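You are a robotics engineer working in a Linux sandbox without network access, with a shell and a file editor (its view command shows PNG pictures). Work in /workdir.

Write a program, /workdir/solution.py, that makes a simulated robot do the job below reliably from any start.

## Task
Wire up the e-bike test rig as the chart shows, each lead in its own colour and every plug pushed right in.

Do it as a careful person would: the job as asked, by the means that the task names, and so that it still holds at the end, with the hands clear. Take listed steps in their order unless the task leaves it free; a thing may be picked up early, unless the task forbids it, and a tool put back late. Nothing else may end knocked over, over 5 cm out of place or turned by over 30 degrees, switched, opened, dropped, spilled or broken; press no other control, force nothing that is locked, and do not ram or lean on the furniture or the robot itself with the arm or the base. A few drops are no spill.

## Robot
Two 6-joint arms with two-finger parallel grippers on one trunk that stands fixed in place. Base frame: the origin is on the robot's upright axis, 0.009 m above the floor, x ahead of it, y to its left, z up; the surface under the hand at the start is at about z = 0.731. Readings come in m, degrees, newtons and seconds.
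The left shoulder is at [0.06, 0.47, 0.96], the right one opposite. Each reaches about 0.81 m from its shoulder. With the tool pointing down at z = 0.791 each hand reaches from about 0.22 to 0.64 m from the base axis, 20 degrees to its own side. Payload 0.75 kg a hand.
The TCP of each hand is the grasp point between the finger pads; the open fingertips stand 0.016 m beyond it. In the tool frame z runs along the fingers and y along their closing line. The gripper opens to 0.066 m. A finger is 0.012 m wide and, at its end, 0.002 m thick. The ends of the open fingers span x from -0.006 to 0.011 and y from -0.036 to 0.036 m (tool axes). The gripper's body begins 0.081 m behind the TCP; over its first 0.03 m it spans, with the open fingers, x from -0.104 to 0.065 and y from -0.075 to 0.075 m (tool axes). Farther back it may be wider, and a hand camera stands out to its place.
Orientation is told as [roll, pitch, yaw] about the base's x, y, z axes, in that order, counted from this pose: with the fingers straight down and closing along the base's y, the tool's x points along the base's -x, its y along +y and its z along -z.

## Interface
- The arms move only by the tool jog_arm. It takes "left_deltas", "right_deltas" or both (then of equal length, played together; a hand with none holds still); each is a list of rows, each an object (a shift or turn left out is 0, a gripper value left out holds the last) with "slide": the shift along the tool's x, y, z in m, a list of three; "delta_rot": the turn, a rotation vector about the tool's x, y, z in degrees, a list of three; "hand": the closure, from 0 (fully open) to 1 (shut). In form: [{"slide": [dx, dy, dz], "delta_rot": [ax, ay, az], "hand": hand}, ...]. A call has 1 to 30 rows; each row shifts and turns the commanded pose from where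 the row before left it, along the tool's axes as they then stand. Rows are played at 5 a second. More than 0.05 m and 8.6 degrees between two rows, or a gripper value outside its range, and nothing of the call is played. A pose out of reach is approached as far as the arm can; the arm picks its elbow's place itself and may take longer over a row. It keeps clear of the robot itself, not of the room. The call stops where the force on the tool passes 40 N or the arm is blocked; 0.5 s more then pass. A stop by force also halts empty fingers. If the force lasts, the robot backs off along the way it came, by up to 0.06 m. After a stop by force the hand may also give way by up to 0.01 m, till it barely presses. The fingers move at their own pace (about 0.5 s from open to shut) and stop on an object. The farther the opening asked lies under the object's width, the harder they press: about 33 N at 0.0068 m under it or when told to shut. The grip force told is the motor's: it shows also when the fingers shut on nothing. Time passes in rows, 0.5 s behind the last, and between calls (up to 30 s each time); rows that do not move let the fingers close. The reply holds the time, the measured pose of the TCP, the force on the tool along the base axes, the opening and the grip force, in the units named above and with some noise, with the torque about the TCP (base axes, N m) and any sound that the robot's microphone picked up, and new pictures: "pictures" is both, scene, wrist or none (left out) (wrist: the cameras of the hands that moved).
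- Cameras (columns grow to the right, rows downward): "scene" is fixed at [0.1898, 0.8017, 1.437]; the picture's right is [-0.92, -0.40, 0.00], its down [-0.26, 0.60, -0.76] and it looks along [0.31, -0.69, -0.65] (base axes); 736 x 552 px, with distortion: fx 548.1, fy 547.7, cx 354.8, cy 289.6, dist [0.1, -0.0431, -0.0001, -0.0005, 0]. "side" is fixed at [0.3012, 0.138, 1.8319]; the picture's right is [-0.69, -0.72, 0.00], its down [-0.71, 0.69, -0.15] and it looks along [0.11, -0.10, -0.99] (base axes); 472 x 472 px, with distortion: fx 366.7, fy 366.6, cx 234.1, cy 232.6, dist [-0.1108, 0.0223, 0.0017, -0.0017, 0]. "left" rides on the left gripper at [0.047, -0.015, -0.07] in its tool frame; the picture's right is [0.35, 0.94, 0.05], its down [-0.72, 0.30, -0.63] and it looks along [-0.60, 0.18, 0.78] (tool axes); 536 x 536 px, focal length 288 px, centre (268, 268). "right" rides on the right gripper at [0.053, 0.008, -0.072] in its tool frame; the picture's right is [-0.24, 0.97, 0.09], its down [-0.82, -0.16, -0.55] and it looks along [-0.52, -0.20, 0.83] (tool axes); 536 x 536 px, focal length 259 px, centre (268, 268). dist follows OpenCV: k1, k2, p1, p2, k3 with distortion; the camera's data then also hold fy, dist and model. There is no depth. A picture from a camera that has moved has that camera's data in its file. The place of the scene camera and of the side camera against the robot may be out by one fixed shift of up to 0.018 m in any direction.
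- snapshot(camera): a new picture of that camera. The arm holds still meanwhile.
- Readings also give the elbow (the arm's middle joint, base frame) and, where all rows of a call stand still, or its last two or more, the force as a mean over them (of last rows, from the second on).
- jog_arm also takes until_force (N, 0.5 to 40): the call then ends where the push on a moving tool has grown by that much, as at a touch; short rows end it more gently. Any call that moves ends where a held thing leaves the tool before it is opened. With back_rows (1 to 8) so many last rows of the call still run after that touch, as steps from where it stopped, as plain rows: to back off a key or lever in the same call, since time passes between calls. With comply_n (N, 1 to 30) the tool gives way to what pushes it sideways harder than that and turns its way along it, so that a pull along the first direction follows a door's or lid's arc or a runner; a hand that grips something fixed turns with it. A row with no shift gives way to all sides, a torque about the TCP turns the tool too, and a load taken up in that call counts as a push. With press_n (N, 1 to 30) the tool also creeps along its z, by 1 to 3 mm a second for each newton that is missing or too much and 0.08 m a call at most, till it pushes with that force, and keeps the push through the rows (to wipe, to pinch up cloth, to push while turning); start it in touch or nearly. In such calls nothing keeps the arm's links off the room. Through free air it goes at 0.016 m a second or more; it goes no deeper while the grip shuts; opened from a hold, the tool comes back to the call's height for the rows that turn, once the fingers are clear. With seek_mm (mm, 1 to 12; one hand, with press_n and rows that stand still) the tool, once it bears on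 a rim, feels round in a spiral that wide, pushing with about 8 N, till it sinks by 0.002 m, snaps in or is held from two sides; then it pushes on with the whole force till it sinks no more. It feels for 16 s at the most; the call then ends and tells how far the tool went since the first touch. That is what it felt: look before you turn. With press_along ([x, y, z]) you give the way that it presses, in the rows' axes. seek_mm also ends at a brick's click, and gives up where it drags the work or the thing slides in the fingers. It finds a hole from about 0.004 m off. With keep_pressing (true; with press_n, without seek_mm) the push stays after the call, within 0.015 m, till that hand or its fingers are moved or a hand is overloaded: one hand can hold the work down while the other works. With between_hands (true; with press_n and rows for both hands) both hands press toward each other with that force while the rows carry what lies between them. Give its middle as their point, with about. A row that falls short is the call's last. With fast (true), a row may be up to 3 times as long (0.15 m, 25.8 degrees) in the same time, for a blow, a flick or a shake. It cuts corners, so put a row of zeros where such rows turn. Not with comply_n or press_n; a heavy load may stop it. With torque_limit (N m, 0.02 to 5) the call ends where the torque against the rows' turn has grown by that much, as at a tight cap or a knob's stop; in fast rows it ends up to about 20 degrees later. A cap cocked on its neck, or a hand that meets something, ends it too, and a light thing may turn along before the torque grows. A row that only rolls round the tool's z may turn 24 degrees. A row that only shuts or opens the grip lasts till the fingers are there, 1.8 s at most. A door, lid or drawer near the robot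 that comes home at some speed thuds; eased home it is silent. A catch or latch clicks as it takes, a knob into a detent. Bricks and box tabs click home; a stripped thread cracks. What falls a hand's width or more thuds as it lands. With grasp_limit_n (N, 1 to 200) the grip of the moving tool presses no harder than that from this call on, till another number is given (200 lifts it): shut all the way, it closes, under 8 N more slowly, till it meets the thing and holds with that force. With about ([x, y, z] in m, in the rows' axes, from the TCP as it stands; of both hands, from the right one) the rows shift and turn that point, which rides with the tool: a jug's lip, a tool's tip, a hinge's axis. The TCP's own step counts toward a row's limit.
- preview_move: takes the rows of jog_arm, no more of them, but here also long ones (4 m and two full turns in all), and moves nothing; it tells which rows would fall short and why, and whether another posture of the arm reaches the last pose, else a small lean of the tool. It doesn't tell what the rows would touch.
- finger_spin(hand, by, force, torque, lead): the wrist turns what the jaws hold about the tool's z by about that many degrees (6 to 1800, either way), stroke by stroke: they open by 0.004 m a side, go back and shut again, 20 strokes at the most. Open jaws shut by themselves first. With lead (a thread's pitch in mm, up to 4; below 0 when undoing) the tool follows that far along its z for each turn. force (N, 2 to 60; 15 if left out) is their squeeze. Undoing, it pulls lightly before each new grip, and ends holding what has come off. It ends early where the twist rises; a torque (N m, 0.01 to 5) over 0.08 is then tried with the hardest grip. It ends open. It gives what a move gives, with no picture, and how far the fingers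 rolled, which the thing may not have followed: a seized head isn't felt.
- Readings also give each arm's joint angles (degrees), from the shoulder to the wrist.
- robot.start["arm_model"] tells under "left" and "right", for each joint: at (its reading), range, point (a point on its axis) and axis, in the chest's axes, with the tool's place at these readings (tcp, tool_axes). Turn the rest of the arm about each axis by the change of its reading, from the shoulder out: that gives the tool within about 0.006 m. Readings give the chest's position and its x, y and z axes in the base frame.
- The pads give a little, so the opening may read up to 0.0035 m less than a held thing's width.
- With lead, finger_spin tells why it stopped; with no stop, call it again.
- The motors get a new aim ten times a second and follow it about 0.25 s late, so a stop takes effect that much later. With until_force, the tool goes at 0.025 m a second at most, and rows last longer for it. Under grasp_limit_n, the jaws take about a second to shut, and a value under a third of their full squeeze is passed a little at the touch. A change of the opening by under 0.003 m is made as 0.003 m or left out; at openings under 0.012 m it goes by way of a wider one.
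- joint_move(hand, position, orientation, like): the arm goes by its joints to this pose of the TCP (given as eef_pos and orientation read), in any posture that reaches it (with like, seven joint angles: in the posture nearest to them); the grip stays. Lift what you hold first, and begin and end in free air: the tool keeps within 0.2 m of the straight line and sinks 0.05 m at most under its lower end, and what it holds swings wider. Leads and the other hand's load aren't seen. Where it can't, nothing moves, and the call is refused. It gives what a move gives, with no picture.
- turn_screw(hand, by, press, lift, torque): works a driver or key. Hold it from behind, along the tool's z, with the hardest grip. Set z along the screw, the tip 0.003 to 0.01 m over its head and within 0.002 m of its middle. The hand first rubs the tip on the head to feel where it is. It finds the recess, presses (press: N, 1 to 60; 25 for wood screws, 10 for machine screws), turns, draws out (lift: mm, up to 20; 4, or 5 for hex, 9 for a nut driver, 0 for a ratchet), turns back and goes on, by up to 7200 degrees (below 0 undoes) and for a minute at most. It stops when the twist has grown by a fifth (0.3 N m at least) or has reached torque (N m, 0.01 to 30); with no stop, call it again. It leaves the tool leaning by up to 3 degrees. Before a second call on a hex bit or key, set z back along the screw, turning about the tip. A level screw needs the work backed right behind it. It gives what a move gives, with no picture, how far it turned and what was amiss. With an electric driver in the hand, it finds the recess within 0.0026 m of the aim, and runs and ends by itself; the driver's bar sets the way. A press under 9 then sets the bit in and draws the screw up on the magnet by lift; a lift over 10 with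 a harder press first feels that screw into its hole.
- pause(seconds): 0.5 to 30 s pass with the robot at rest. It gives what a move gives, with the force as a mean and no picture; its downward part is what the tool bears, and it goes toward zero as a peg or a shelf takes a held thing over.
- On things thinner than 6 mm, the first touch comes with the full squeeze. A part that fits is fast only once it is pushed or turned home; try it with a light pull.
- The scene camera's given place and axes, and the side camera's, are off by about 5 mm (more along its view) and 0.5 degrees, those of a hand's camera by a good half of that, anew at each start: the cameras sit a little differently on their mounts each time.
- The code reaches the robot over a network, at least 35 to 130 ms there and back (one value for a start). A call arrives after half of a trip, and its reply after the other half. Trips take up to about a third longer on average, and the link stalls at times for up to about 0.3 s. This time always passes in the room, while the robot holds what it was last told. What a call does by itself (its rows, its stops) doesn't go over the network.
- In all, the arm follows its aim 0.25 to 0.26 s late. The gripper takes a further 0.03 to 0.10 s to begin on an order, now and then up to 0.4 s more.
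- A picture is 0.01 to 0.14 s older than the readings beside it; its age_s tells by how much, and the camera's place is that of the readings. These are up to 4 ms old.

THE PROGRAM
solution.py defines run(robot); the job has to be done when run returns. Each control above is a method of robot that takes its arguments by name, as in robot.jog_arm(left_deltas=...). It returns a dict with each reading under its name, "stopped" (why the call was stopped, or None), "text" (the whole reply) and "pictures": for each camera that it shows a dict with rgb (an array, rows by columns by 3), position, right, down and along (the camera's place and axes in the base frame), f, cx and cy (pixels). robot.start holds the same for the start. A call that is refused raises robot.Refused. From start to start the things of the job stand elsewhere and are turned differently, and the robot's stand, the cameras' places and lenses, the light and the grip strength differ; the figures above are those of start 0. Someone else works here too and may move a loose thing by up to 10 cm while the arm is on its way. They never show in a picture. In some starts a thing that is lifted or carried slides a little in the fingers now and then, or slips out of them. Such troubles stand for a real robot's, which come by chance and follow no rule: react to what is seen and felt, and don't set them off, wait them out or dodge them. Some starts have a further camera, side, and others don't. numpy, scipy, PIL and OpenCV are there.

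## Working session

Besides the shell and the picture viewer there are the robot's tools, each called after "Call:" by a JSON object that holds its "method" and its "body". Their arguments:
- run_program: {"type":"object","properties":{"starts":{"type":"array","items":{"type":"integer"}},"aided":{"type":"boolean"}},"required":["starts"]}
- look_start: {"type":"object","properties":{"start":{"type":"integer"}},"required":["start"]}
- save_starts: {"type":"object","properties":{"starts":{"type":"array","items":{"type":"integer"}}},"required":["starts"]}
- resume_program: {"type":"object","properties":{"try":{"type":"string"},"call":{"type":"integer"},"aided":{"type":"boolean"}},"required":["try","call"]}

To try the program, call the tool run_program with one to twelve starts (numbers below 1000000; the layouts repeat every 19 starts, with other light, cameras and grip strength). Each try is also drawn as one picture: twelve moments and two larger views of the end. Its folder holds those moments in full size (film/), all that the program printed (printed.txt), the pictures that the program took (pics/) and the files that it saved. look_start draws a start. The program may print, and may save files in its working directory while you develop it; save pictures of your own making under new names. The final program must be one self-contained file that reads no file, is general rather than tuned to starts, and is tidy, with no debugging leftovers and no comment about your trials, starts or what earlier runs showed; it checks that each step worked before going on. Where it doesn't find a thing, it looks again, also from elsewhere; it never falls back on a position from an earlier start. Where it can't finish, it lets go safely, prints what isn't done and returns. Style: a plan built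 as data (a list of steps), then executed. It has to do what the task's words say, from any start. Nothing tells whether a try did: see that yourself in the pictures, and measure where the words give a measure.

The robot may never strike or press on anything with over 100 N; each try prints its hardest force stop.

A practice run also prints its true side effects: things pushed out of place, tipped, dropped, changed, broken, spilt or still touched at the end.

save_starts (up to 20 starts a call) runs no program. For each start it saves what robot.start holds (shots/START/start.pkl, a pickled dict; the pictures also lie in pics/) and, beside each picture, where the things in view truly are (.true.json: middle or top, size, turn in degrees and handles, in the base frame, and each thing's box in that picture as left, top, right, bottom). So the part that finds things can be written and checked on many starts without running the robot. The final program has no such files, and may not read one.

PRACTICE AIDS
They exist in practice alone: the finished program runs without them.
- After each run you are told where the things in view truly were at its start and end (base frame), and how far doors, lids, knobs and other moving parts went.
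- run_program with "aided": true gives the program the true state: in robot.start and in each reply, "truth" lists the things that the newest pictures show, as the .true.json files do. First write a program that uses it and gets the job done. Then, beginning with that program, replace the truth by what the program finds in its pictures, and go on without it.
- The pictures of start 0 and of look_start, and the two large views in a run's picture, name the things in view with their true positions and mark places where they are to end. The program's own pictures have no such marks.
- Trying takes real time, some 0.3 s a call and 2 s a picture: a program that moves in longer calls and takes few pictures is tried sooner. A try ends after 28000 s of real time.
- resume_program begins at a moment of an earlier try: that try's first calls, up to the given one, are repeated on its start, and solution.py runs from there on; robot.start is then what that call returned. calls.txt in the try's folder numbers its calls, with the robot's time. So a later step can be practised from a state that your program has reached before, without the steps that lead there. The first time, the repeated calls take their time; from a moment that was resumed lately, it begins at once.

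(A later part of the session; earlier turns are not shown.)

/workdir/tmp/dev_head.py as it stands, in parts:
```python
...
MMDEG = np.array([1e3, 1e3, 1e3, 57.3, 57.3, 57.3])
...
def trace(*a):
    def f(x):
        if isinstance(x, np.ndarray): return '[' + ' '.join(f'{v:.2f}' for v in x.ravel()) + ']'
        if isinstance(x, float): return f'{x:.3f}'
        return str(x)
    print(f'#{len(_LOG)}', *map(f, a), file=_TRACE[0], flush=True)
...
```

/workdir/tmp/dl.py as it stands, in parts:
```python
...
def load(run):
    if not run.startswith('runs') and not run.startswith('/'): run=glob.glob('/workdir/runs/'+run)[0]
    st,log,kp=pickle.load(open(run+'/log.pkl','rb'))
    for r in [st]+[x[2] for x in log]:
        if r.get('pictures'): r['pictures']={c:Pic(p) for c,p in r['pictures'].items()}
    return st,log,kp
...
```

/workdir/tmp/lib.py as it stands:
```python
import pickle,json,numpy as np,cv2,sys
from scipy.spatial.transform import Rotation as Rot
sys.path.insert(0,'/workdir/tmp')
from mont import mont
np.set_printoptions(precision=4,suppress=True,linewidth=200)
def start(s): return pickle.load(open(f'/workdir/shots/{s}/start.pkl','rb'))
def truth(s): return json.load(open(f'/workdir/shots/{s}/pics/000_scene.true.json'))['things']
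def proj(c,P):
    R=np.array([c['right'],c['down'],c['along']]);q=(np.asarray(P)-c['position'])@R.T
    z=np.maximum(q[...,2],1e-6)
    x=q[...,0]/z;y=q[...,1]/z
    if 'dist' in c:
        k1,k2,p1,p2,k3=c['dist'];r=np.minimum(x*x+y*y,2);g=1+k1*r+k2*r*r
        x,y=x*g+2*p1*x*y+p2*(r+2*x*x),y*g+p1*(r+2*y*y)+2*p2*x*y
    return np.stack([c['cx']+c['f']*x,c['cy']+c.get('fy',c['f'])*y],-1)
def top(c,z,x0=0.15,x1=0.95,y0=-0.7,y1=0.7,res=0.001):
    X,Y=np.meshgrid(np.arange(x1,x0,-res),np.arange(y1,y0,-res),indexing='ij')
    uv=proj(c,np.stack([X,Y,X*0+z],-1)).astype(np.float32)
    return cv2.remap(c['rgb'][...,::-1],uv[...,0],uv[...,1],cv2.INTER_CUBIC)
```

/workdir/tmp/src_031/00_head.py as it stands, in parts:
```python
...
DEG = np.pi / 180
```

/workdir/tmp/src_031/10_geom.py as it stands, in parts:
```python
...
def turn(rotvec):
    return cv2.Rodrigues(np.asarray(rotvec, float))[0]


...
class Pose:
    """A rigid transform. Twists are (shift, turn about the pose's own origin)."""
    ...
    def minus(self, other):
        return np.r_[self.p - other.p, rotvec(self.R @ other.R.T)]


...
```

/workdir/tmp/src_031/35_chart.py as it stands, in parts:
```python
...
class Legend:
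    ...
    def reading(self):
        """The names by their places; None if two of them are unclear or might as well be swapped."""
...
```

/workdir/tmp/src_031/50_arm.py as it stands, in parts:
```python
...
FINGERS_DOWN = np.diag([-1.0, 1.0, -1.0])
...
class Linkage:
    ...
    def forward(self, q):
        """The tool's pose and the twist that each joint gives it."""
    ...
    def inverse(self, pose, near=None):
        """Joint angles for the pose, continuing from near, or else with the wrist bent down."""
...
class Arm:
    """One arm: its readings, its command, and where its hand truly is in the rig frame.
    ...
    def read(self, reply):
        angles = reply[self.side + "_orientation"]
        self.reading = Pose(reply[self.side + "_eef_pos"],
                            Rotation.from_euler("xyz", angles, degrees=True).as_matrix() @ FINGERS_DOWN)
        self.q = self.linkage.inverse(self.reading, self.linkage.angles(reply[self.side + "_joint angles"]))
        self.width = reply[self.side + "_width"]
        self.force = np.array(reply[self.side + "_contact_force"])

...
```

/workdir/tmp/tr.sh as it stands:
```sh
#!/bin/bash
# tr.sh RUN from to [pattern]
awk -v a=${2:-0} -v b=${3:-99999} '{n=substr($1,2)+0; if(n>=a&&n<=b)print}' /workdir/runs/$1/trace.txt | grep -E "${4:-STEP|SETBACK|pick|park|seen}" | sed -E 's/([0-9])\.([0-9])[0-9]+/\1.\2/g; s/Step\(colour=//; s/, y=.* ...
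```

View /workdir/tmp/m.jpg

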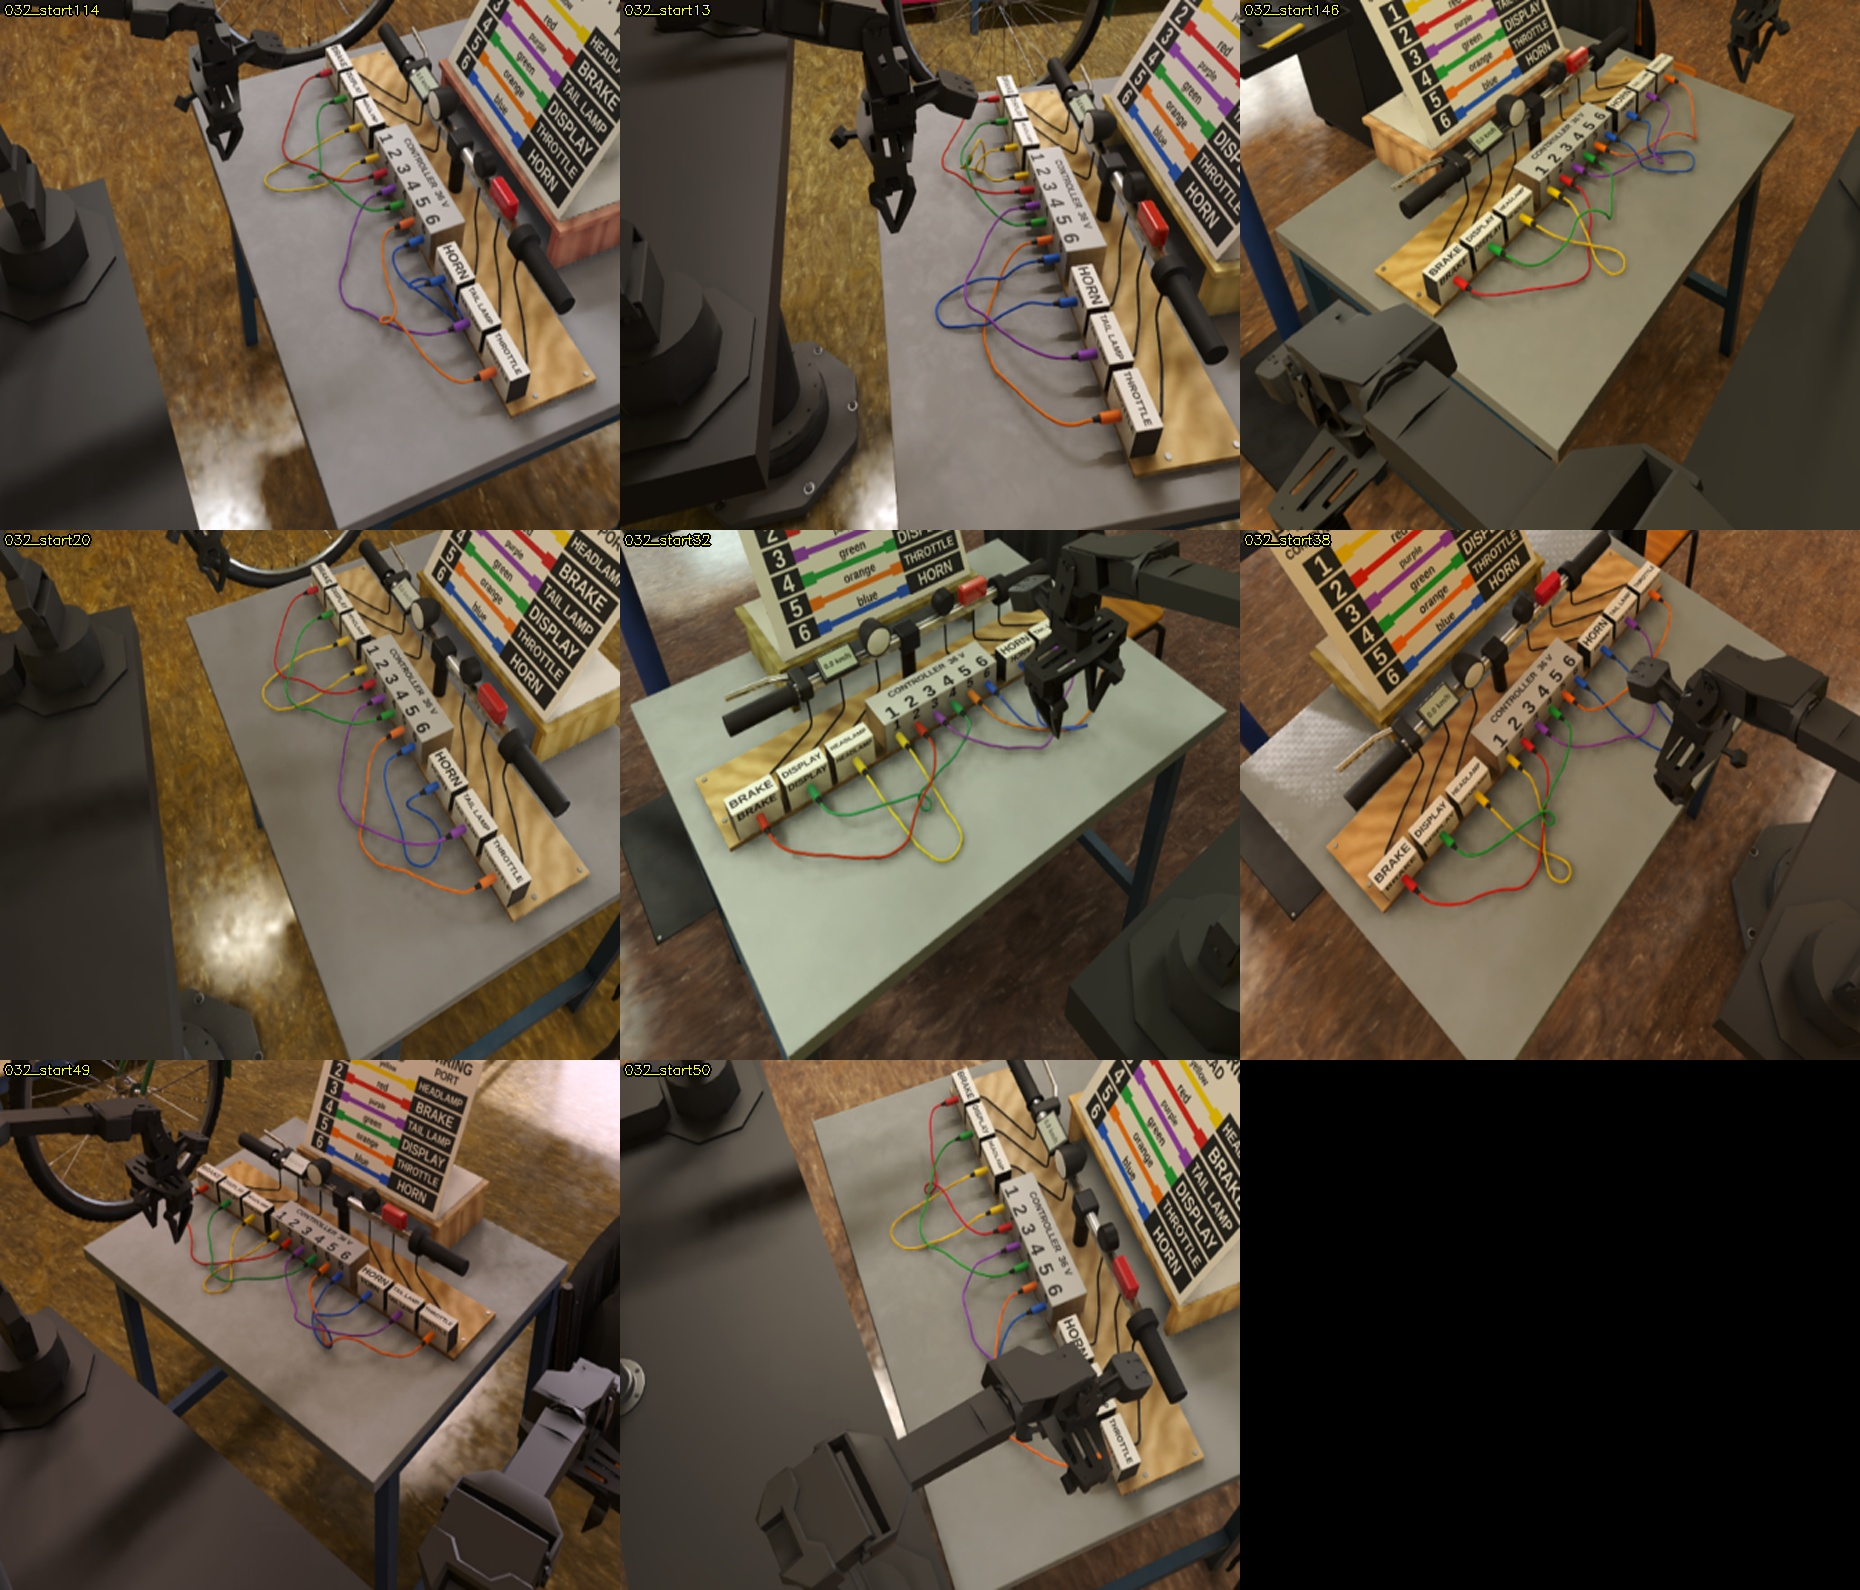

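```bash
cd /workdir/tmp && ./tr.sh 032_start20 100 235 'SETBACK|held|entry|seen|!!|push' 130 150 | awk '!/ push 0.0 \[-/' | cut -c1-110
```

```text
#107 held 0.8 [3.5 0.0 12.1] [44.7 -0.0 35.7] tip [-155.3 151.4 33.6] [56.5 -1.4] w 11.2
#110 held 0.9 [3.7 -0.0 11.6] [46.1 1.1 33.9] tip [-37.5 -182.9 37.5] [0.4 3.2] w 11.2
#110 entry 12.6 -28.0 [-42.1 52.2 64.5 -144.7 -19.7 -84.2]
#112 held 0.9 [3.7 -0.0 11.6] [46.5 0.8 33.3] tip [-6.4 -184.1 2.4] [0.7 1.5] w 11.2
#120 push 0.0 [1.1 -0.6 0.6] [-4.8 5.9 1.6] [5.2 -1.3 12.5]
#121 push 0.0 [1.6 -1.4 -0.3] [-5.5 6.0 1.8] [5.2 -1.3 12.0]
#122 push 1.1 [1.5 -1.6 -0.3] [-2.7 1.4 0.7] [5.1 -0.7 12.0]
#123 push 1.9 [1.9 -1.3 -0.1] [-1.6 -2.3 0.1] [5.0 -0.1 12.0]
#124 push 3.1 [2.6 -1.0 -0.3] [-4.9 -0.1 0.8] [4.9 0.4 12.0]
#125 push 3.1 [2.9 -0.9 -0.3] [-8.9 3.6 2.3] [4.9 0.6 12.0]
#126 push 4.6 [3.3 -0.8 -0.0] [-7.1 -1.1 0.0] [4.9 0.8 12.0]
#127 push 6.1 [4.0 -1.3 -0.3] [-11.1 2.3 0.2] [4.9 1.0 11.9]
#128 push 6.1 [4.2 -1.4 -0.3] [-13.9 4.8 2.5] [4.8 1.5 11.9]
#129 push 7.3 [5.1 -1.8 -0.3] [-16.3 5.8 2.4] [4.7 2.0 11.9]
#130 push 7.3 [5.4 -1.8 -0.3] [-18.7 6.9 2.2] [4.6 2.7 11.9]
#131 push 8.0 [5.3 -1.9 -0.2] [-18.6 5.1 2.5] [4.5 3.5 11.9]
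#132 push 8.6 [5.3 -2.1 -0.3] [-16.2 0.7 0.9] [4.4 4.4 11.8]
#133 push 9.0 [5.4 -2.2 -0.3] [-16.2 1.4 2.9] [4.3 5.3 11.8]
#134 push 9.5 [5.6 -2.4 -0.3] [-14.0 -1.4 1.9] [4.2 6.2 11.8]
#135 push 9.7 [5.9 -2.2 -0.1] [-13.1 -3.4 0.4] [4.1 7.3 11.8]
#136 push 10.0 [6.0 -2.1 -0.1] [-12.4 -3.1 2.0] [4.0 8.3 11.6]
#137 !! 221.8 stopped in row 1 (left hand): the arm was blocked; the commanded pose is now the measured one
#138 held 0.9 [3.7 -0.0 11.4] [46.4 0.4 33.6] tip [5.8 -184.9 0.0] [-1.0 0.5] w 11.2
#141 seen blue -0.1 0.8 [7.1 0.1 -0.3] [5.3 -0.3]
#141 SETBACK the plug is not right in
#143 seen blue -0.1 0.8 [5.8 1.4 1.6] [6.1 -1.5]
#146 held 0.9 [9.6 0.0 11.8] [45.2 -1.3 35.1] tip [5.6 -184.3 0.4] [-0.2 -3.2] w 11.2
#146 push 0.0 [5.6 0.0 0.0] [-5.1 5.6 2.6] [5.2 -2.6 11.5]
#147 push 0.0 [5.9 -0.2 -0.1] [-10.8 10.3 4.6] [5.2 -2.6 11.2]
#148 push 1.5 [5.9 -0.8 -0.1] [-10.8 6.3 3.8] [5.2 -2.6 11.0]
#149 push 2.9 [6.0 -1.2 -0.3] [-12.5 6.6 4.1] [5.2 -2.3 10.8]
#150 push 3.9 [6.0 -1.4 -0.5] [-14.2 7.9 4.2] [5.1 -1.7 10.6]
#151 push 4.8 [6.0 -1.6 -0.6] [-14.9 6.6 4.9] [5.0 -1.0 10.6]
#152 push 5.5 [6.2 -1.9 -0.6] [-19.1 8.6 4.0] [4.9 -0.2 10.6]
#153 push 5.9 [6.0 -1.9 -0.8] [-13.0 2.2 3.6] [4.8 0.7 10.6]
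#154 push 6.1 [6.0 -2.3 -1.2] [-12.7 1.5 4.3] [4.7 1.7 10.6]
#155 push 6.3 [6.0 -2.2 -1.2] [-10.0 -0.5 4.1] [4.5 2.9 10.6]
#156 push 6.5 [6.3 -2.2 -2.1] [-8.0 -2.7 3.1] [4.4 4.1 10.6]
#157 push 6.8 [6.3 -2.5 -2.4] [-5.3 -6.4 4.0] [4.2 5.1 11.2]
#158 push 7.0 [6.3 -2.4 -2.3] [-4.1 -9.3 2.3] [4.1 6.2 12.1]
#159 push 7.2 [6.0 -2.0 -2.3] [0.6 -13.1 0.0] [4.0 7.2 12.9]
#160 push 7.4 [6.0 -1.6 -2.2] [3.3 -15.1 -2.5] [3.9 7.8 13.8]
#161 push 8.0 [6.2 -1.7 -2.1] [-4.0 -10.3 -0.9] [3.9 8.1 14.6]
#162 push 8.6 [6.2 -1.8 -2.1] [-2.4 -11.6 -1.9] [3.8 8.5 15.4]
#163 push 9.3 [6.2 -1.8 -1.9] [-6.7 -10.8 -2.7] [3.8 8.8 16.1]
#164 push 10.1 [6.3 -2.0 -1.8] [-8.1 -8.0 -0.8] [3.7 9.2 16.7]
#165 !! 257.9 stopped in row 1 (left hand): the arm was blocked; the commanded pose is now the measured one
#166 held 1.0 [9.6 0.0 11.1] [46.0 0.6 34.1] tip [6.0 -184.7 0.3] [-3.1 -0.8] w 11.2
#169 seen blue -0.1 0.8 [6.5 0.4 1.2] [0.5 -0.2]
#169 SETBACK the plug is not right in
#171 seen blue -0.1 0.8 [6.3 0.8 1.2] [1.4 -1.2]
#174 held 0.9 [8.7 -0.0 11.7] [43.9 -2.3 36.6] tip [5.7 -184.3 0.3] [-0.2 -5.3] w 11.3
#174 push 0.0 [5.7 -0.0 0.0] [-4.4 4.0 1.4] [5.3 -2.1 12.7]
#175 push 0.0 [5.7 -0.0 -0.3] [-6.9 6.4 6.1] [5.3 -2.1 12.4]
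#176 push 1.5 [5.7 -0.2 -0.5] [-13.6 10.3 4.5] [5.3 -2.1 12.3]
#177 push 3.0 [5.7 -0.5 -0.5] [-14.9 8.5 4.2] [5.3 -2.1 12.2]
#178 push 4.5 [5.9 -0.7 -0.7] [-16.1 7.8 4.3] [5.2 -2.0 12.2]
#179 push 6.0 [6.2 -1.2 -0.4] [-16.7 5.2 2.4] [5.2 -1.8 12.2]
#180 push 7.0 [6.3 -1.3 -0.4] [-18.4 7.7 3.4] [5.1 -1.2 12.2]
#181 push 8.0 [6.5 -1.5 -0.6] [-21.7 9.7 4.4] [5.1 -0.6 12.1]
#182 push 8.6 [6.4 -1.8 -0.9] [-22.4 5.8 4.9] [5.0 0.2 12.1]
#183 push 8.9 [6.4 -1.8 -0.8] [-19.9 5.6 4.1] [4.8 1.2 12.1]
#184 push 9.1 [6.5 -1.9 -1.1] [-18.4 3.1 3.0] [4.7 2.2 12.1]
#185 push 9.4 [6.7 -1.9 -1.6] [-17.5 -0.2 2.8] [4.6 3.2 12.1]
#186 push 9.7 [6.7 -2.2 -1.7] [-15.4 -0.3 4.4] [4.5 4.3 12.1]
#187 push 9.9 [6.8 -2.2 -1.9] [-14.3 -1.9 4.3] [4.3 5.3 12.3]
#188 push 10.1 [6.7 -2.2 -2.1] [-11.8 -5.1 3.3] [4.2 6.3 12.7]
#189 push 10.3 [6.8 -2.4 -2.1] [-16.8 -2.2 2.0] [4.1 7.3 13.2]
#190 push 10.6 [6.8 -2.4 -2.2] [-15.0 -5.1 1.1] [3.9 8.4 13.6]
#191 !! 287.1 stopped in row 1 (left hand): the arm was blocked; the commanded pose is now the measured one
#192 held 0.9 [8.9 -0.1 10.2] [44.2 0.1 36.4] tip [6.3 -184.8 0.0] [-3.4 -3.6] w 11.2
#200 !! 297.7 stopped in row 2 (left hand): the arm was blocked; the commanded pose is now the measured one
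#203 seen blue -0.1 0.8 [7.0 0.0 -0.0] [2.7 0.3]
#203 SETBACK the plug is not right in
#205 seen blue -0.1 0.8 [5.9 0.8 1.3] [2.5 0.4]
#208 held 0.9 [11.3 0.1 12.0] [48.2 1.2 30.9] tip [6.5 -184.5 0.4] [-0.4 2.4] w 11.3
#208 push 0.0 [6.5 0.0 0.0] [-6.3 5.4 -0.1] [5.3 -1.6 12.5]
#209 push 0.0 [6.6 -0.2 -0.1] [-7.4 7.1 1.6] [5.3 -1.6 12.2]
#210 push 1.5 [6.8 -0.9 -0.0] [-7.1 5.0 4.8] [5.3 -1.6 11.9]
#211 push 2.7 [6.8 -1.7 -0.0] [-8.3 2.6 3.1] [5.3 -1.2 11.6]
#212 push 3.0 [6.9 -1.8 -0.3] [-6.7 0.3 2.0] [5.2 -0.3 11.3]
#213 push 3.3 [6.8 -1.9 -0.4] [-6.7 -0.8 2.6] [5.0 0.6 11.3]
#214 push 3.5 [6.9 -2.0 -0.8] [-2.2 -3.4 5.1] [4.9 1.7 11.3]
#215 push 4.0 [6.9 -2.1 -0.9] [-2.3 -5.7 5.0] [4.8 2.6 11.3]
#216 push 4.3 [6.9 -2.2 -0.8] [-3.7 -5.1 0.6] [4.7 3.6 11.3]
#217 push 4.6 [6.9 -2.1 -0.9] [0.0 -8.3 2.2] [4.5 4.6 11.3]
#218 push 4.9 [6.8 -2.2 -0.9] [-0.7 -7.7 2.9] [4.4 5.6 11.3]
#219 push 5.2 [6.8 -2.2 -0.8] [1.2 -10.3 1.6] [4.3 6.6 11.3]
#220 push 5.6 [6.8 -2.2 -0.7] [1.5 -12.0 -1.1] [4.2 7.5 11.3]
#221 push 6.3 [7.0 -2.2 -0.7] [-3.1 -8.4 0.9] [4.1 8.3 11.3]
#222 push 6.9 [6.9 -2.3 -0.8] [-2.4 -9.6 0.6] [4.0 9.2 11.3]
#223 push 7.5 [6.8 -2.2 -0.6] [-0.2 -14.7 -0.9] [3.9 10.0 11.3]
#224 push 8.3 [6.8 -2.4 -0.6] [-0.3 -14.7 0.0] [3.8 10.7 11.3]
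#225 push 8.9 [6.7 -2.4 -0.6] [-1.1 -16.8 -0.4] [3.7 11.6 11.3]
#226 push 9.5 [6.8 -2.4 -0.5] [0.3 -16.8 -1.9] [3.6 12.4 11.3]
#227 push 10.2 [6.9 -2.7 -0.6] [-7.8 -12.0 -2.6] [3.5 13.2 11.3]
#228 !! 329.2 stopped in row 1 (left hand): the arm was blocked; the commanded pose is now the measured one
#229 held 0.9 [11.3 0.0 11.5] [48.6 0.6 30.1] tip [6.7 -184.6 0.6] [-1.2 4.0] w 11.2
#232 seen blue -0.1 0.8 [7.3 -0.0 -0.0] [0.9 -0.3]
#232 SETBACK the plug is not right in
#234 seen blue -0.1 0.9 [6.0 0.9 1.8] [1.3 0.7]
```

```bash
cd /workdir && cat src/50_arm.py; cat tmp/dl.py | head -30
```

```text
# ---------------------------------------------------------------------- arms

FINGERS_DOWN = np.diag([-1.0, 1.0, -1.0])
FULL_OPENING = 0.066
FINGERTIP = 0.016
JOINT_STIFFNESS = np.array([45, 265, 235, 80, 170, 50])  # N m per radian
JOINT_LEVERAGE = np.array([1, 2.5, 1, 1, 1, 1])  # a degree to spare is worth most at the shoulder


class Choice(namedtuple("Choice", "cost q what", defaults=(np.inf, None, None))):
    """A way to do something: how bad it is, the joint angles that it begins with, and what it is."""

    def plus(self, cost):
        return self._replace(cost=self.cost + cost)


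def cheapest(choices):
    return min(choices, key=lambda choice: choice.cost, default=Choice())


def about(axis, angle):
    c, s = np.cos(angle), np.sin(angle)
    if axis is Z:
        return np.array([[c, -s, 0], [s, c, 0], [0, 0, 1]])
    if axis is Y:
        return np.array([[c, 0, s], [0, 1, 0], [-s, 0, c]])
    return np.array([[1, 0, 0], [0, c, -s], [0, s, c]])


def attitude(heading, tilt=0.0, roll=0.0):
    """The hand with its camera side towards heading, fingertips tilted that way, then rolled."""
    return about(Z, heading) @ about(X, roll) @ about(Y, -tilt) @ np.diag([1.0, -1.0, -1.0])


def flipped(q):
    """The same pose with the wrist turned over and bent the other way."""
    return wrap(q * (1, 1, 1, 1, -1, 1) + np.pi * np.array([0, 0, 0, 1, 0, 1]))


def winding(q0, q1):
    """About how far the hand turns round the vertical from one posture to another."""
    return (q1 - q0) @ (1, 0, 0, -1, 0, -1)


class Linkage:
    """The arm's ideal geometry in the base frame: a turret, two links and a spherical wrist."""

    def __init__(self, start, side):
        model = start["arm_model"][side]
        chest = frame(start["chest position"], start["chest axes"])
        self.shoulder, elbow, wrist = chest(model["point"])[[1, 3, 5]]
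        self.upper, self.fore, self.hand = np.linalg.norm(
            np.diff([self.shoulder, elbow, wrist, chest(model["tcp"])], axis=0), axis=1)
        self.crank = np.arctan2(0.06, 0.3)
        sense = np.sign(model["axis"][0][2])
        self.sense = np.array([sense, 1, 1, sense, 1, sense])
        self.low, self.high = np.delete(model["range"], 2, axis=0).T * DEG

    def angles(self, reading):
        return np.delete(reading, 2) * self.sense * DEG

    def forward(self, q):
        """The tool's pose and the twist that each joint gives it."""
        turret = about(Z, q[0])
        elbow = self.shoulder + turret @ about(Y, q[1] + self.crank)[:, 2] * self.upper
        forearm = turret @ about(Y, q[1] + q[2]) @ about(Z, q[3])
        wrist = elbow + forearm[:, 2] * self.fore
        R = forearm @ about(Y, q[4]) @ about(Z, q[5])
        tool = Pose(wrist + R[:, 2] * self.hand, R)
        axes = np.array([Z, turret[:, 1], turret[:, 1], forearm[:, 2], forearm[:, 1], R[:, 2]])
        levers = tool.p - np.array([self.shoulder, self.shoulder, elbow, wrist, wrist, wrist])
        return tool, np.vstack([np.cross(axes, levers).T, axes.T])

    def inverse(self, pose, near=None):
        """Joint angles for the pose, continuing from near, or else with the wrist bent down."""
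        x, y, z = pose.p - pose.R[:, 2] * self.hand - self.shoulder
        cosine = (x * x + y * y + z * z - self.upper ** 2 - self.fore ** 2) / (2 * self.upper * self.fore)
        bend = np.arccos(np.clip(cosine, -1, 1))
        lean = np.arctan2(np.hypot(x, y), z) - np.arctan2(self.fore * np.sin(bend),
                                                          self.upper + self.fore * np.cos(bend))
        heading = np.arctan2(y, x)
        M = (about(Z, heading) @ about(Y, lean + bend)).T @ pose.R
        q = np.array([heading, lean - self.crank, bend + self.crank, np.arctan2(M[1, 2], M[0, 2]),
                      np.arccos(np.clip(M[2, 2], -1, 1)), np.arctan2(M[2, 1], -M[2, 0])])
        if near is None:
            return q
        return near + min(wrap(q - near), wrap(flipped(q) - near), key=np.linalg.norm)

    def loads(self, q):
        """The torque of the arm's weight about each joint, roughly, less its usual value."""
        tool, J = self.forward(q)
        hand = J[2] - np.cross(J[3:].T, tool.R[:, 2])[:, 2] * (self.hand - 0.09)
        upper, fore = np.sin(q[1] + self.crank), np.sin(q[1] + q[2])
        return np.array([0, 3.8 * upper + 1.3 * fore - 7, 1.3 * fore - 3.5, 0, 0, 0]) - 7.5 * hand

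    def room(self, q):
        """How far the joints are from their limits, and the elbow from being nearly straight."""
        spare = np.minimum(q - self.low, self.high - q) * JOINT_LEVERAGE
        return min(spare.min(), q[2] - self.crank - 14 * DEG)

    def strain(self, q):
        """How awkward the posture is; infinite if it is out of reach."""
        room = self.room(q)
        if room < 5 * DEG:
            return np.inf
        return (max(0.35 - room, 0) / 0.12) ** 2 + (max(0.35 - abs(q[4]), 0) / 0.08) ** 2

    def reach(self, q, point, rounds=4):
        """A posture with the wrist as in q and the TCP at the point, or as near to it as the arm gets."""
        q = q.copy()
        for _ in range(rounds):
            tool, J = self.forward(q)
            J = J[:3, :3] * (1, 1, q[2] > self.crank + 16 * DEG or (point - tool.p) @ (tool.p - self.shoulder) < 0)
            change = np.linalg.solve(J.T @ J + 1e-4 * np.eye(3), J.T @ (point - tool.p))
            q[:3] += change / max(np.abs(change).max() / 0.3, 1)
            q[2] = max(q[2], self.crank + 16 * DEG)
        return q

    def route(self, q0, q1, arch=0.0):
        """Postures that take the TCP straight or in an arch to the second, the wrist turning evenly.

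        Where the wrist goes from one bend to the other, it does not turn while it is nearly straight.
        """
        first, last = self.forward(q0)[0].p, self.forward(q1)[0].p
        span = max(np.linalg.norm(last - first) / 0.02, np.abs(q1 - q0).max() / 0.07)
        parts = np.linspace(0, 1, 2 + int(span * (2 if arch else 1) + arch / 0.02))
        rises = arch * np.sin(np.pi * parts)
        if arch:
            parts = np.sin(np.pi / 2 * np.sin(np.pi / 2 * parts) ** 2) ** 2
        knots, wrists = (0, 1), np.array([q0, q1])[:, 3:]
        if q0[4] * q1[4] < 0:
            middle, bend = wrists.mean(axis=0) * (1, 0, 1), np.sign(q0[4]) * 14 * DEG * Y
            knots, wrists = (0, 0.46, 0.54, 1), np.array([q0[3:], middle + bend, middle - bend, q1[3:]])
        path = [q0]
        for t, rise in zip(parts[1:-1], rises[1:]):
            q = np.r_[path[-1][:3], [np.interp(t, knots, angles) for angles in wrists.T]]
            path.append(self.reach(q, first + t * (last - first) + rise * Z))
        return np.array(path + [q1])


class Slack:
    """Learns how far each joint's command must lead it, by its load and direction of travel."""

    def __init__(self):
        self.state = np.zeros((6, 6))
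        self.state[:, 2] = np.array([0.17, 0.75, 0.45, 0.1, 0.22, 0.05]) * DEG
        self.size = np.array([0.15, 0.5, 0.4, 0.5, 0.25, 0.2]) * DEG
        self.spread = np.array([np.diag((np.array([1, 1, 0.7, 0.3, 0.2, 0.2]) * size) ** 2)
                                for size in self.size])

    @staticmethod
    def features(loads, way):
        return np.stack([np.ones(6), loads, way, way * loads, way > 0, way < 0], axis=1)

    def lead(self, loads, way):
        return (self.features(loads, way) * self.state).sum(1)

    def learn(self, loads, way, lead, noise, distance):
        for j, feature in enumerate(self.features(loads, way)):
            drift = (self.size[j] * (0.05 + min(distance, 0.25))) ** 2
            self.spread[j] += np.diag([0, 0, 0, 0, drift, drift])
            surprise = lead[j] - feature @ self.state[j]
            gain = self.spread[j] @ feature
            gain /= max(feature @ gain + noise[j] ** 2, (surprise / 2.5) ** 2)
            self.state[j] += gain * surprise
            self.spread[j] -= np.outer(gain, feature @ self.spread[j])


class Arm:
    """One arm: its readings, its command, and where its hand truly is in the rig frame.

    The truth differs from the readings by errors that are estimated from pictures of the rig:
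    the base's place (4), the joints' zeros (6), their sag (6) and the camera's seat (6).
    """

    def __init__(self, start, side):
        self.side, self.sign = side, 1 if side == "left" else -1
        self.linkage, self.slack, self.palette = Linkage(start, side), Slack(), Palette()
        self.read(start)
        self.command, self.way = self.reading, np.zeros(6)
        self.astray = True  # the command is not known exactly
        self.held = self.taken = None  # the plug in the fingers: in the tool frame, and as it lay
        self.seat = self.reading.inv() @ camera_pose(start["pictures"][side])
        self.rig = Pose()
        self.zeros, self.sag = np.zeros(6), np.zeros(6)
        self.spread = np.diag(np.r_[0.03, 0.03, 0.025, 0.12, 1e-4, 0.015, 0.02, [0.04] * 3,
                                    1e-4, 0.001, 0.002, 0.01, 0.01, 1e-4, [0.004] * 3, [0.006] * 3] ** 2)

    def read(self, reply):
        angles = reply[self.side + "_orientation"]
        self.reading = Pose(reply[self.side + "_eef_pos"],
                            Rotation.from_euler("xyz", angles, degrees=True).as_matrix() @ FINGERS_DOWN)
        self.q = self.linkage.inverse(self.reading, self.linkage.angles(reply[self.side + "_joint angles"]))
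        self.width = reply[self.side + "_width"]
        self.force = np.array(reply[self.side + "_contact_force"])

    def error(self, q):
        return self.zeros + self.sag * self.linkage.loads(q)

    def tool_at(self, q):
        return self.rig.inv() @ self.linkage.forward(q + self.error(q))[0]

    @property
    def tool(self):
        return self.tool_at(self.q)

    def joints_for(self, tool, near=None):
        q = self.linkage.inverse(self.rig @ tool, near)
        return q - self.error(q)

    def postures(self, *tools):
        """For either wrist posture that reaches all these nearby poses: its strain and last joint angles."""
        usual = self.linkage.inverse(self.rig @ tools[0])
        for near in (usual, flipped(usual)):
            if self.linkage.room(near) > 0:
                joints = [self.joints_for(tool, near) for tool in tools]
                strain = max(map(self.linkage.strain, joints)) + 0.7 * (near is not usual)
                if strain < np.inf:
                    yield Choice(strain, joints[-1])

    def give(self, point, force):
        """By how much the command must be ahead for this point of the tool to press with this force."""
        tool, J = self.linkage.forward(self.q)
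        force = self.rig.R @ force
        return J @ (J.T @ np.r_[force, np.cross(tool.R @ point, force)] / JOINT_STIFFNESS)

    def calibrate(self, view, marks, guess=None, learn=True):
        """Place the view by the rig's marks and learn from it. Returns how many marks agree."""
        tool, J = self.linkage.forward(self.q + self.error(self.q))
        camera = tool @ self.seat
        J[:3] -= skew(camera.p - tool.p) @ J[3:]
        by_rig = -np.c_[np.eye(6, 3), np.r_[np.cross(Z, camera.p - self.rig.p), Z]]
        H = np.kron(np.eye(2), self.rig.R.T) @ np.c_[by_rig, J, J * self.linkage.loads(self.q),
                                                     np.kron(np.eye(2), tool.R)]
        prior = self.rig.inv() @ camera
        spread = H @ self.spread @ H.T + np.diag([0.001] * 3 + [0.005] * 3) ** 2 * (1 if learn else 16)
        nearest = min(np.linalg.norm(mark.middle - prior.p) for mark in marks)
        doubt = np.sqrt(np.diag(spread)[:3].max() + np.diag(spread)[3:].max() * nearest ** 2)
        reach = max(min(4 * doubt, 0.036) * view.f / nearest, 10)
        view.pose = guess or prior
        agree, information = register(view, marks, prior, spread, (reach, 6, 2))
        surprise = view.pose.minus(prior)
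        trace("cal", self.side, agree, surprise * MMDEG, float(surprise @ np.linalg.solve(spread, surprise)))
        if agree < 3 or surprise @ np.linalg.solve(spread, surprise) > 8 * agree:
            view.pose = prior
            return 0
        if learn and agree >= 5:
            gain = self.spread @ H.T @ np.linalg.inv(spread)
            change = gain @ surprise
            self.spread -= gain @ (spread - np.linalg.inv(information + np.linalg.inv(spread))) @ gain.T
            self.rig = self.rig.plus(np.r_[change[:3], 0, 0, change[3]])
            self.zeros += change[4:10]
            self.sag += change[10:16]
            self.seat = self.seat.plus(change[16:])
        return agree

    def at_ease(self):
        """The command under which the arm stays where it is and presses on nothing."""
        return self.linkage.forward(self.q + self.slack.lead(self.linkage.loads(self.q), np.zeros(6)))[0]

    def commands(self, path):
        """Commanded poses that take the joints along the path in spite of their friction."""
        poses = []
        for before, q in zip(path, path[1:]):
            self.way = np.where(np.abs(q - before) > 0.02 * DEG, np.sign(q - before), self.way)
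            poses.append(self.linkage.forward(q + self.slack.lead(self.linkage.loads(q), self.way))[0])
        return poses

    def rows(self, poses, pace, least=1e-9):
        """Rows through the commanded poses, each at most pace times as long as an ordinary one.

        The way to each pose counts as at least so many ordinary rows.
        """
        poses = [self.command] + poses
        twists = np.array([b.minus(a) for a, b in zip(poses, poses[1:])])
        lengths = np.maximum(np.linalg.norm(twists[:, :3], axis=1) / 0.049,
                             np.linalg.norm(twists[:, 3:], axis=1) / (8.4 * DEG)).clip(least)
        along = np.r_[0, np.cumsum(lengths)]
        rows = []
        for s in np.linspace(0, along[-1], int(np.ceil(along[-1] / pace)) + 1)[1:]:
            i = min(np.searchsorted(along, s), len(twists)) - 1
            pose = poses[i].plus(twists[i] * (s - along[i]) / lengths[i])
            step = self.command.inv() @ pose
            rows.append({"slide": step.p.tolist(), "delta_rot": (rotvec(step.R) / DEG).tolist()})
            self.command = pose
        return rows

    def learn_slack(self, path):
        """Compare readings and command after a free move, for the joints that ran steadily to its end."""
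        lead = self.linkage.inverse(self.command, self.q) - self.q
        turned = np.cumsum(np.diff(path, axis=0)[::-1] * self.way < 0, axis=0) > 0
        run = np.abs(np.diff(path, axis=0)[::-1] * ~turned).sum(axis=0)
        steady = run > np.where(turned[-1], 3 * DEG, 0.15 * DEG)
        noise = 0.1 * self.slack.size + 0.05 * DEG * np.array([0, 0, 0, 1, 0, 1]) / max(np.sin(self.q[4]), 0.05)
        self.slack.learn(self.linkage.loads(self.q), self.way, lead, np.where(steady, noise, np.inf),
                         np.abs(path[-1] - path[0])[:3].max())
        keep("slack" + self.side, (self.q.copy(), lead, self.way * steady))
        trace("slack", self.side, "lead", lead / DEG, "way", "".join("-0+"[int(w) + 1] for w in self.way * steady), "miss", self.linkage.forward(self.q)[0].minus(self.linkage.forward(path[-1])[0]) * MMDEG)
import sys;sys.path.insert(0,'/workdir/tmp');sys.path.insert(0,'/workdir')
from lib import mont,start,truth,pickle,json
import glob,time
from solution import *
import solution as S_
np.set_printoptions(precision=3,suppress=True,linewidth=200)
class Pic(dict):
    def __missing__(s,k):
        if k=='rgb': return cv2.imdecode(s['png'],1)
        raise KeyError(k)
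def load(run):
    if not run.startswith('runs') and not run.startswith('/'): run=glob.glob('/workdir/runs/'+run)[0]
    st,log,kp=pickle.load(open(run+'/log.pkl','rb'))
    for r in [st]+[x[2] for x in log]:
        if r.get('pictures'): r['pictures']={c:Pic(p) for c,p in r['pictures'].items()}
    return st,log,kp
def bgr(p): return np.ascontiguousarray(np.clip(np.asarray(p['rgb'] if isinstance(p,dict) else p),0,255)[...,::-1].astype(np.uint8))
def show(ims,cols=3,scale=1,labels=None): mont(ims,'/workdir/tmp/m.jpg',cols,scale,labels)
import os
if os.path.exists('/workdir/tmp/m.jpg') and os.path.basename(sys.argv[0]).startswith('v'): os.remove('/workdir/tmp/m.jpg')
```

```bash
cd /workdir/tmp && cat > t47.py <<'E'
# joints (measured, and commanded lead) through a push
from dl import *
st,log,kp=load(sys.argv[1]);a,b=int(sys.argv[2]),int(sys.argv[3])
side=[k for k in log[b-1][1] if 'deltas' in k][0][:-7]
arm=Arm(st,side);cmd=arm.reading;q0=None
for i,(n,k,r,t) in enumerate(log[:b],1):
    if n=='joint_move' and k['hand']==side: cmd=Pose(k['position'],Rotation.from_euler('xyz',k['orientation'],degrees=True).as_matrix()@FINGERS_DOWN)
    if n=='jog_arm' and side+'_deltas' in k:
        for row in k[side+'_deltas']: cmd=cmd@Pose(row.get('slide',[0,0,0]),turn(np.array(row.get('delta_rot',[0,0,0]))*DEG))
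        arm.read(r)
        if r['stopped']: cmd=arm.reading
    if i>=a:
        arm.read(r)
        if q0 is None: q0=arm.q.copy();p0=arm.reading;print(q0/DEG)
        tool,J=arm.linkage.forward(arm.q)
        tau=J.T@np.r_[arm.force,r[side+'_wrist_torque']]
        f=lambda v,w='5.1f':' '.join(f'{x:{w}}' for x in v)
        print(i,'dq',f((arm.q-q0)/DEG),'| lead',f((arm.linkage.inverse(cmd,arm.q)-arm.q)/DEG),'| tau',f(tau),'| dp',f(arm.reading.minus(p0)*MMDEG),'S'*bool(r['stopped']))
E
python3 t47.py 032_start20 118 166 | awk 'NR<3||NR%2==0'
```

```text
[ -38.743   62.483   49.5   -159.895  -23.122  -67.333]
118 dq   0.0   0.0   0.0   0.0   0.0   0.0 | lead   0.1  -0.6  -0.5   0.6   0.3  -0.6 | tau   0.2   0.2   1.4   0.0  -0.9   0.1 | dp   0.0   0.0   0.0   0.0   0.0   0.0 
120 dq   0.2   0.4  -0.7  -0.5  -0.1   0.7 | lead   0.1  -0.7  -0.4   0.6   0.2  -0.6 | tau   0.7  -0.0   1.1   0.0  -0.8  -0.0 | dp   2.3   0.5   0.1  -0.0  -0.1  -0.1 
122 dq   0.2   0.8  -1.4  -1.1  -0.4   1.3 | lead   1.0  -0.6  -0.6   0.7   0.2  -0.5 | tau  -0.6   0.1   0.5  -0.1  -0.3   0.0 | dp   3.0  -0.3  -0.7  -0.1  -0.0  -0.2 
124 dq   0.4   0.8  -1.6  -1.5  -0.4   1.7 | lead   2.2  -0.8  -0.4   1.0   0.3  -0.7 | tau  -2.6   0.1   0.6  -0.3  -0.2   0.0 | dp   4.1   0.5  -0.7  -0.2   0.0  -0.1 
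126 dq   0.4   0.8  -1.5  -1.6  -0.2   1.6 | lead   3.2  -0.5  -1.2   0.8  -0.1  -0.1 | tau  -4.2   0.9   1.2  -0.6  -0.4  -0.0 | dp   4.7   0.7  -0.3  -0.5   0.0   0.0 
128 dq   0.4   1.2  -2.1  -1.6  -0.4   2.2 | lead   4.3  -0.5  -1.4   0.4  -0.1  -0.2 | tau  -4.5   0.3   2.1  -0.5  -1.0   0.1 | dp   5.7   0.4  -0.8  -0.1  -0.3  -0.3 
130 dq   0.6   1.5  -2.8  -2.8  -0.7   3.1 | lead   5.1  -0.6  -1.3   1.1   0.0  -0.6 | tau  -5.7   1.3   3.3  -0.7  -1.6   0.0 | dp   7.1   0.3  -0.5  -0.3  -0.0  -0.3 
132 dq   0.6   1.6  -3.1  -3.0  -1.0   3.5 | lead   6.0  -0.7  -1.1   1.1   0.3  -0.6 | tau  -7.8   1.3   2.5  -1.0  -0.8   0.0 | dp   7.1   0.1  -0.5  -0.2   0.0  -0.4 
134 dq   0.7   1.5  -2.8  -3.4  -0.4   3.7 | lead   6.6  -0.7  -1.3   1.4  -0.1  -0.6 | tau  -7.8   0.3   1.5  -0.9  -0.5  -0.0 | dp   7.4   0.0  -0.5  -0.6  -0.1  -0.5 
136 dq   0.7   1.5  -2.9  -3.0  -0.6   3.7 | lead   7.2  -0.9  -0.9   0.8   0.3  -0.4 | tau  -8.0  -0.4   0.7  -0.8   0.0   0.1 | dp   7.7   0.3  -0.4  -0.3  -0.2  -0.6 
138 dq   0.9   1.2  -2.4  -3.8  -0.5   4.8 | lead  -0.0   0.0  -0.0   0.2   0.0  -0.2 | tau  -0.6   1.4   1.7  -0.1  -0.8   0.0 | dp   7.6   2.4  -0.3  -0.1  -0.0  -0.9 
140 dq   0.6   1.4  -3.2  -3.6  -0.5   4.3 | lead  -0.0  -1.5   0.3  -0.0   0.2   0.2 | tau  -0.5   0.8   0.5  -0.1  -0.2  -0.0 | dp   8.4  -1.9   3.8  -0.7  -0.5  -0.8 
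142 dq  -1.2  -8.8   5.9   0.0  -0.6  -0.5 | lead  -0.1  -1.2  -0.6  -0.1   0.3   0.1 | tau   0.1   0.2   0.2  -0.0  -0.2  -0.0 | dp -13.3  -7.9  63.7  -1.7  -1.7  -0.7 
144 dq  -0.2  -3.2   3.6 177.3  53.1 182.2 | lead   0.1  -0.4  -1.2   0.1   0.0  -0.1 | tau   0.1   0.4   1.4  -0.0   0.9   0.0 | dp -19.4  15.6  -2.7   4.4   5.7   1.2 
146 dq   0.7   0.8  -1.7 175.5  54.0 184.6 | lead   0.0  -0.3  -1.2   0.3   0.1  -0.2 | tau   0.6  -0.4   1.0  -0.0   1.0  -0.1 | dp  -6.3  17.0 -15.8   4.2   5.7   1.2 
148 dq   0.6   1.3  -3.1 175.7  55.3 184.5 | lead   1.2  -0.4  -0.9  -0.1  -0.5   0.4 | tau  -1.7  -0.5   1.6  -0.3   1.4  -0.1 | dp  -5.9  16.0 -15.8   4.7   5.9   1.4 
150 dq   0.6   1.5  -3.3 175.3  55.3 184.7 | lead   2.7  -0.5  -1.0   0.4  -0.6   0.3 | tau  -2.6  -0.1   2.3  -0.5   1.8  -0.1 | dp  -5.8  15.4 -16.1   4.4   6.0   1.4 
152 dq   0.6   1.7  -3.7 174.9  55.6 185.4 | lead   3.8  -0.8  -0.4   0.8  -1.1  -0.2 | tau  -4.8   0.5   3.2  -0.8   2.1   0.0 | dp  -5.6  15.0 -16.2   4.6   6.0   1.1 
154 dq   0.6   1.5  -3.0 175.0  54.7 185.3 | lead   4.3  -1.0  -0.5   0.6  -0.5  -0.0 | tau  -5.2  -1.3   0.7  -0.7   0.6   0.0 | dp  -5.7  14.8 -17.0   4.4   5.7   0.9 
156 dq   0.7   1.6  -2.9 175.0  54.4 186.0 | lead   4.6  -1.4   0.2   0.6  -0.7  -0.6 | tau  -5.2  -1.5  -0.3  -0.6  -0.1   0.1 | dp  -5.4  15.2 -18.1   4.7   5.5   0.4 
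158 dq   0.7   1.3  -2.2 175.1  53.4 186.2 | lead   5.1  -1.6  -0.0   0.4   0.1  -0.5 | tau  -6.9  -2.3  -1.9  -0.7  -1.3   0.2 | dp  -5.4  15.3 -18.6   4.6   5.1   0.1 
160 dq   0.9   1.0  -1.5 174.7  52.9 187.3 | lead   5.3  -1.8  -0.1   0.8   0.4  -1.6 | tau  -6.4  -0.6  -2.4  -0.6  -2.1   0.3 | dp  -5.8  16.4 -18.6   4.8   4.9  -0.6 
162 dq   1.0   1.0  -1.6 174.1  53.0 187.9 | lead   6.0  -1.8  -0.4   1.1   0.6  -1.9 | tau  -7.5   0.0  -1.1  -0.8  -1.4   0.3 | dp  -5.7  16.3 -18.5   4.8   5.0  -0.8 
164 dq   0.9   1.1  -1.8 174.4  53.2 187.5 | lead   7.0  -1.8  -0.8   0.7   0.7  -1.2 | tau  -8.4   0.4   0.2  -0.9  -0.6   0.3 | dp  -5.5  16.0 -18.2   4.8   5.0  -0.6 
166 dq   1.0   1.2  -2.4 173.8  54.5 188.3 | lead  -0.0  -0.1   0.2   0.2  -0.1  -0.1 | tau   0.2   0.2   1.5  -0.0   1.1   0.0 | dp  -5.7  17.4 -17.3   5.3   5.6  -0.6 
```

```bash
cd /workdir/tmp && cat > t48.py <<'E'
# per push: turret lever, lead, torque, outcome
from dl import *
import re
out=[]
for d in sorted(glob.glob('/workdir/runs/'+sys.argv[1])):
    st,log,kp=load(d)
    tr=open(d+'/trace.txt').read().split('\n')
    P={}
    for l in tr:
        m=re.match(r'#(\d+) push ([-\d.]+) \[(.*?)\] \[(.*?)\] \[(.*?)\]',l)
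        if m: P[int(m[1])]=np.array([float(m[2])]+[float(x) for g in (3,4,5) for x in m[g].split()])
    arms={s:Arm(st,s) for s in('left','right')};cmd={s:a.reading for s,a in arms.items()}
    rows=[]
    for i,(n,k,r,t) in enumerate(log,1):
        for side,arm in arms.items():
            if n=='joint_move' and k['hand']==side: cmd[side]=Pose(k['position'],Rotation.from_euler('xyz',k['orientation'],degrees=True).as_matrix()@FINGERS_DOWN)
            if n=='jog_arm' and side+'_deltas' in k:
                for row in k[side+'_deltas']: cmd[side]=cmd[side]@Pose(row.get('slide',[0,0,0]),turn(np.array(row.get('delta_rot',[0,0,0]))*DEG))
                arm.read(r)
                if i-1 in P and (i in P or r['stopped']):
                    tool,J=arm.linkage.forward(arm.q)
                    rows.append(dict(i=i,side=side,q=arm.q.copy(),lead=arm.linkage.inverse(cmd[side],arm.q)-arm.q,tau=J.T@np.r_[arm.force,r[side+'_wrist_torque']],
                      stop=r['stopped'],snap='snap' in str(r.get('heard')),p=P.get(i),cart=cmd[side].minus(arm.reading),lever=J[0,0],run=d.split('/')[-1]))
                if r['stopped']: cmd[side]=arm.reading
    out+=rows
pickle.dump(out,open('push.pkl','wb'))
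E
python3 t48.py '0[23][1267]*'; cat > t49.py <<'E'
import pickle,numpy as np,itertools
D=np.pi/180
R=pickle.load(open('push.pkl','rb'));R=[r for r in R if r['run'][:3]>='026']
print('stops');
for r in R:
    if r['stop']: print(r['run'][1:3],r['run'][9:],r['i'],r['stop'][:14],np.round(r['lead'][0]/D,1),round(np.linalg.norm(r['cart'][:3])*1e3),round(np.linalg.norm(r['cart'][3:])/D,1),end=' | ')
ok=[r for r in R if not r['stop']]
print('\nmax free',[(round(abs(r['lead'][0])/D,1),round(np.linalg.norm(r['cart'][:3])*1e3)) for r in sorted(ok,key=lambda r:-abs(r['lead'][0]))[:8]],[(round(abs(r['lead'][0])/D,1),round(np.linalg.norm(r['cart'][:3])*1e3)) for r in sorted(ok,key=lambda r:-np.linalg.norm(r['cart'][:3]))[:8]])
for (run,side),g in itertools.groupby(sorted(ok,key=lambda r:(r['run'],r['side'])),lambda r:(r['run'],r['side'])):
    if run[:3]<'031': continue
    g=list(g);L=np.array([r['lead'] for r in g]);T=np.array([r['tau'] for r in g])
    dl=np.diff(L,axis=0);dt=np.diff(T,axis=0);m=np.diff([r['i'] for r in g])==1
    print(run,side[0],[round(-np.polyfit(L[:,0],T[:,0],1)[0])]+[round(-np.polyfit(dl[m,j],dt[m,j],1)[0]) for j in range(1,6)],end='; ' if side=='left' else '\n')
E
python3 t49.py
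```

```text
Traceback (most recent call last):
  File "/workdir/tmp/t48.py", line 12, in <module>
    arms={s:Arm(st,s) for s in('left','right')};cmd={s:a.reading for s,a in arms.items()}
            ~~~^^^^^^
  File "/workdir/solution.py", line 917, in __init__
    self.seat = self.reading.inv() @ camera_pose(start["pictures"][side])
                                                 ~~~~~~~~~~~~~~~~~^^^^^^
KeyError: 'right'
Traceback (most recent call last):
  File "/workdir/tmp/t49.py", line 3, in <module>
    R=pickle.load(open('push.pkl','rb'));R=[r for r in R if r['run'][:3]>='026']
                  ~~~~^^^^^^^^^^^^^^^^^
FileNotFoundError: [Errno 2] No such file or directory: 'push.pkl'
```

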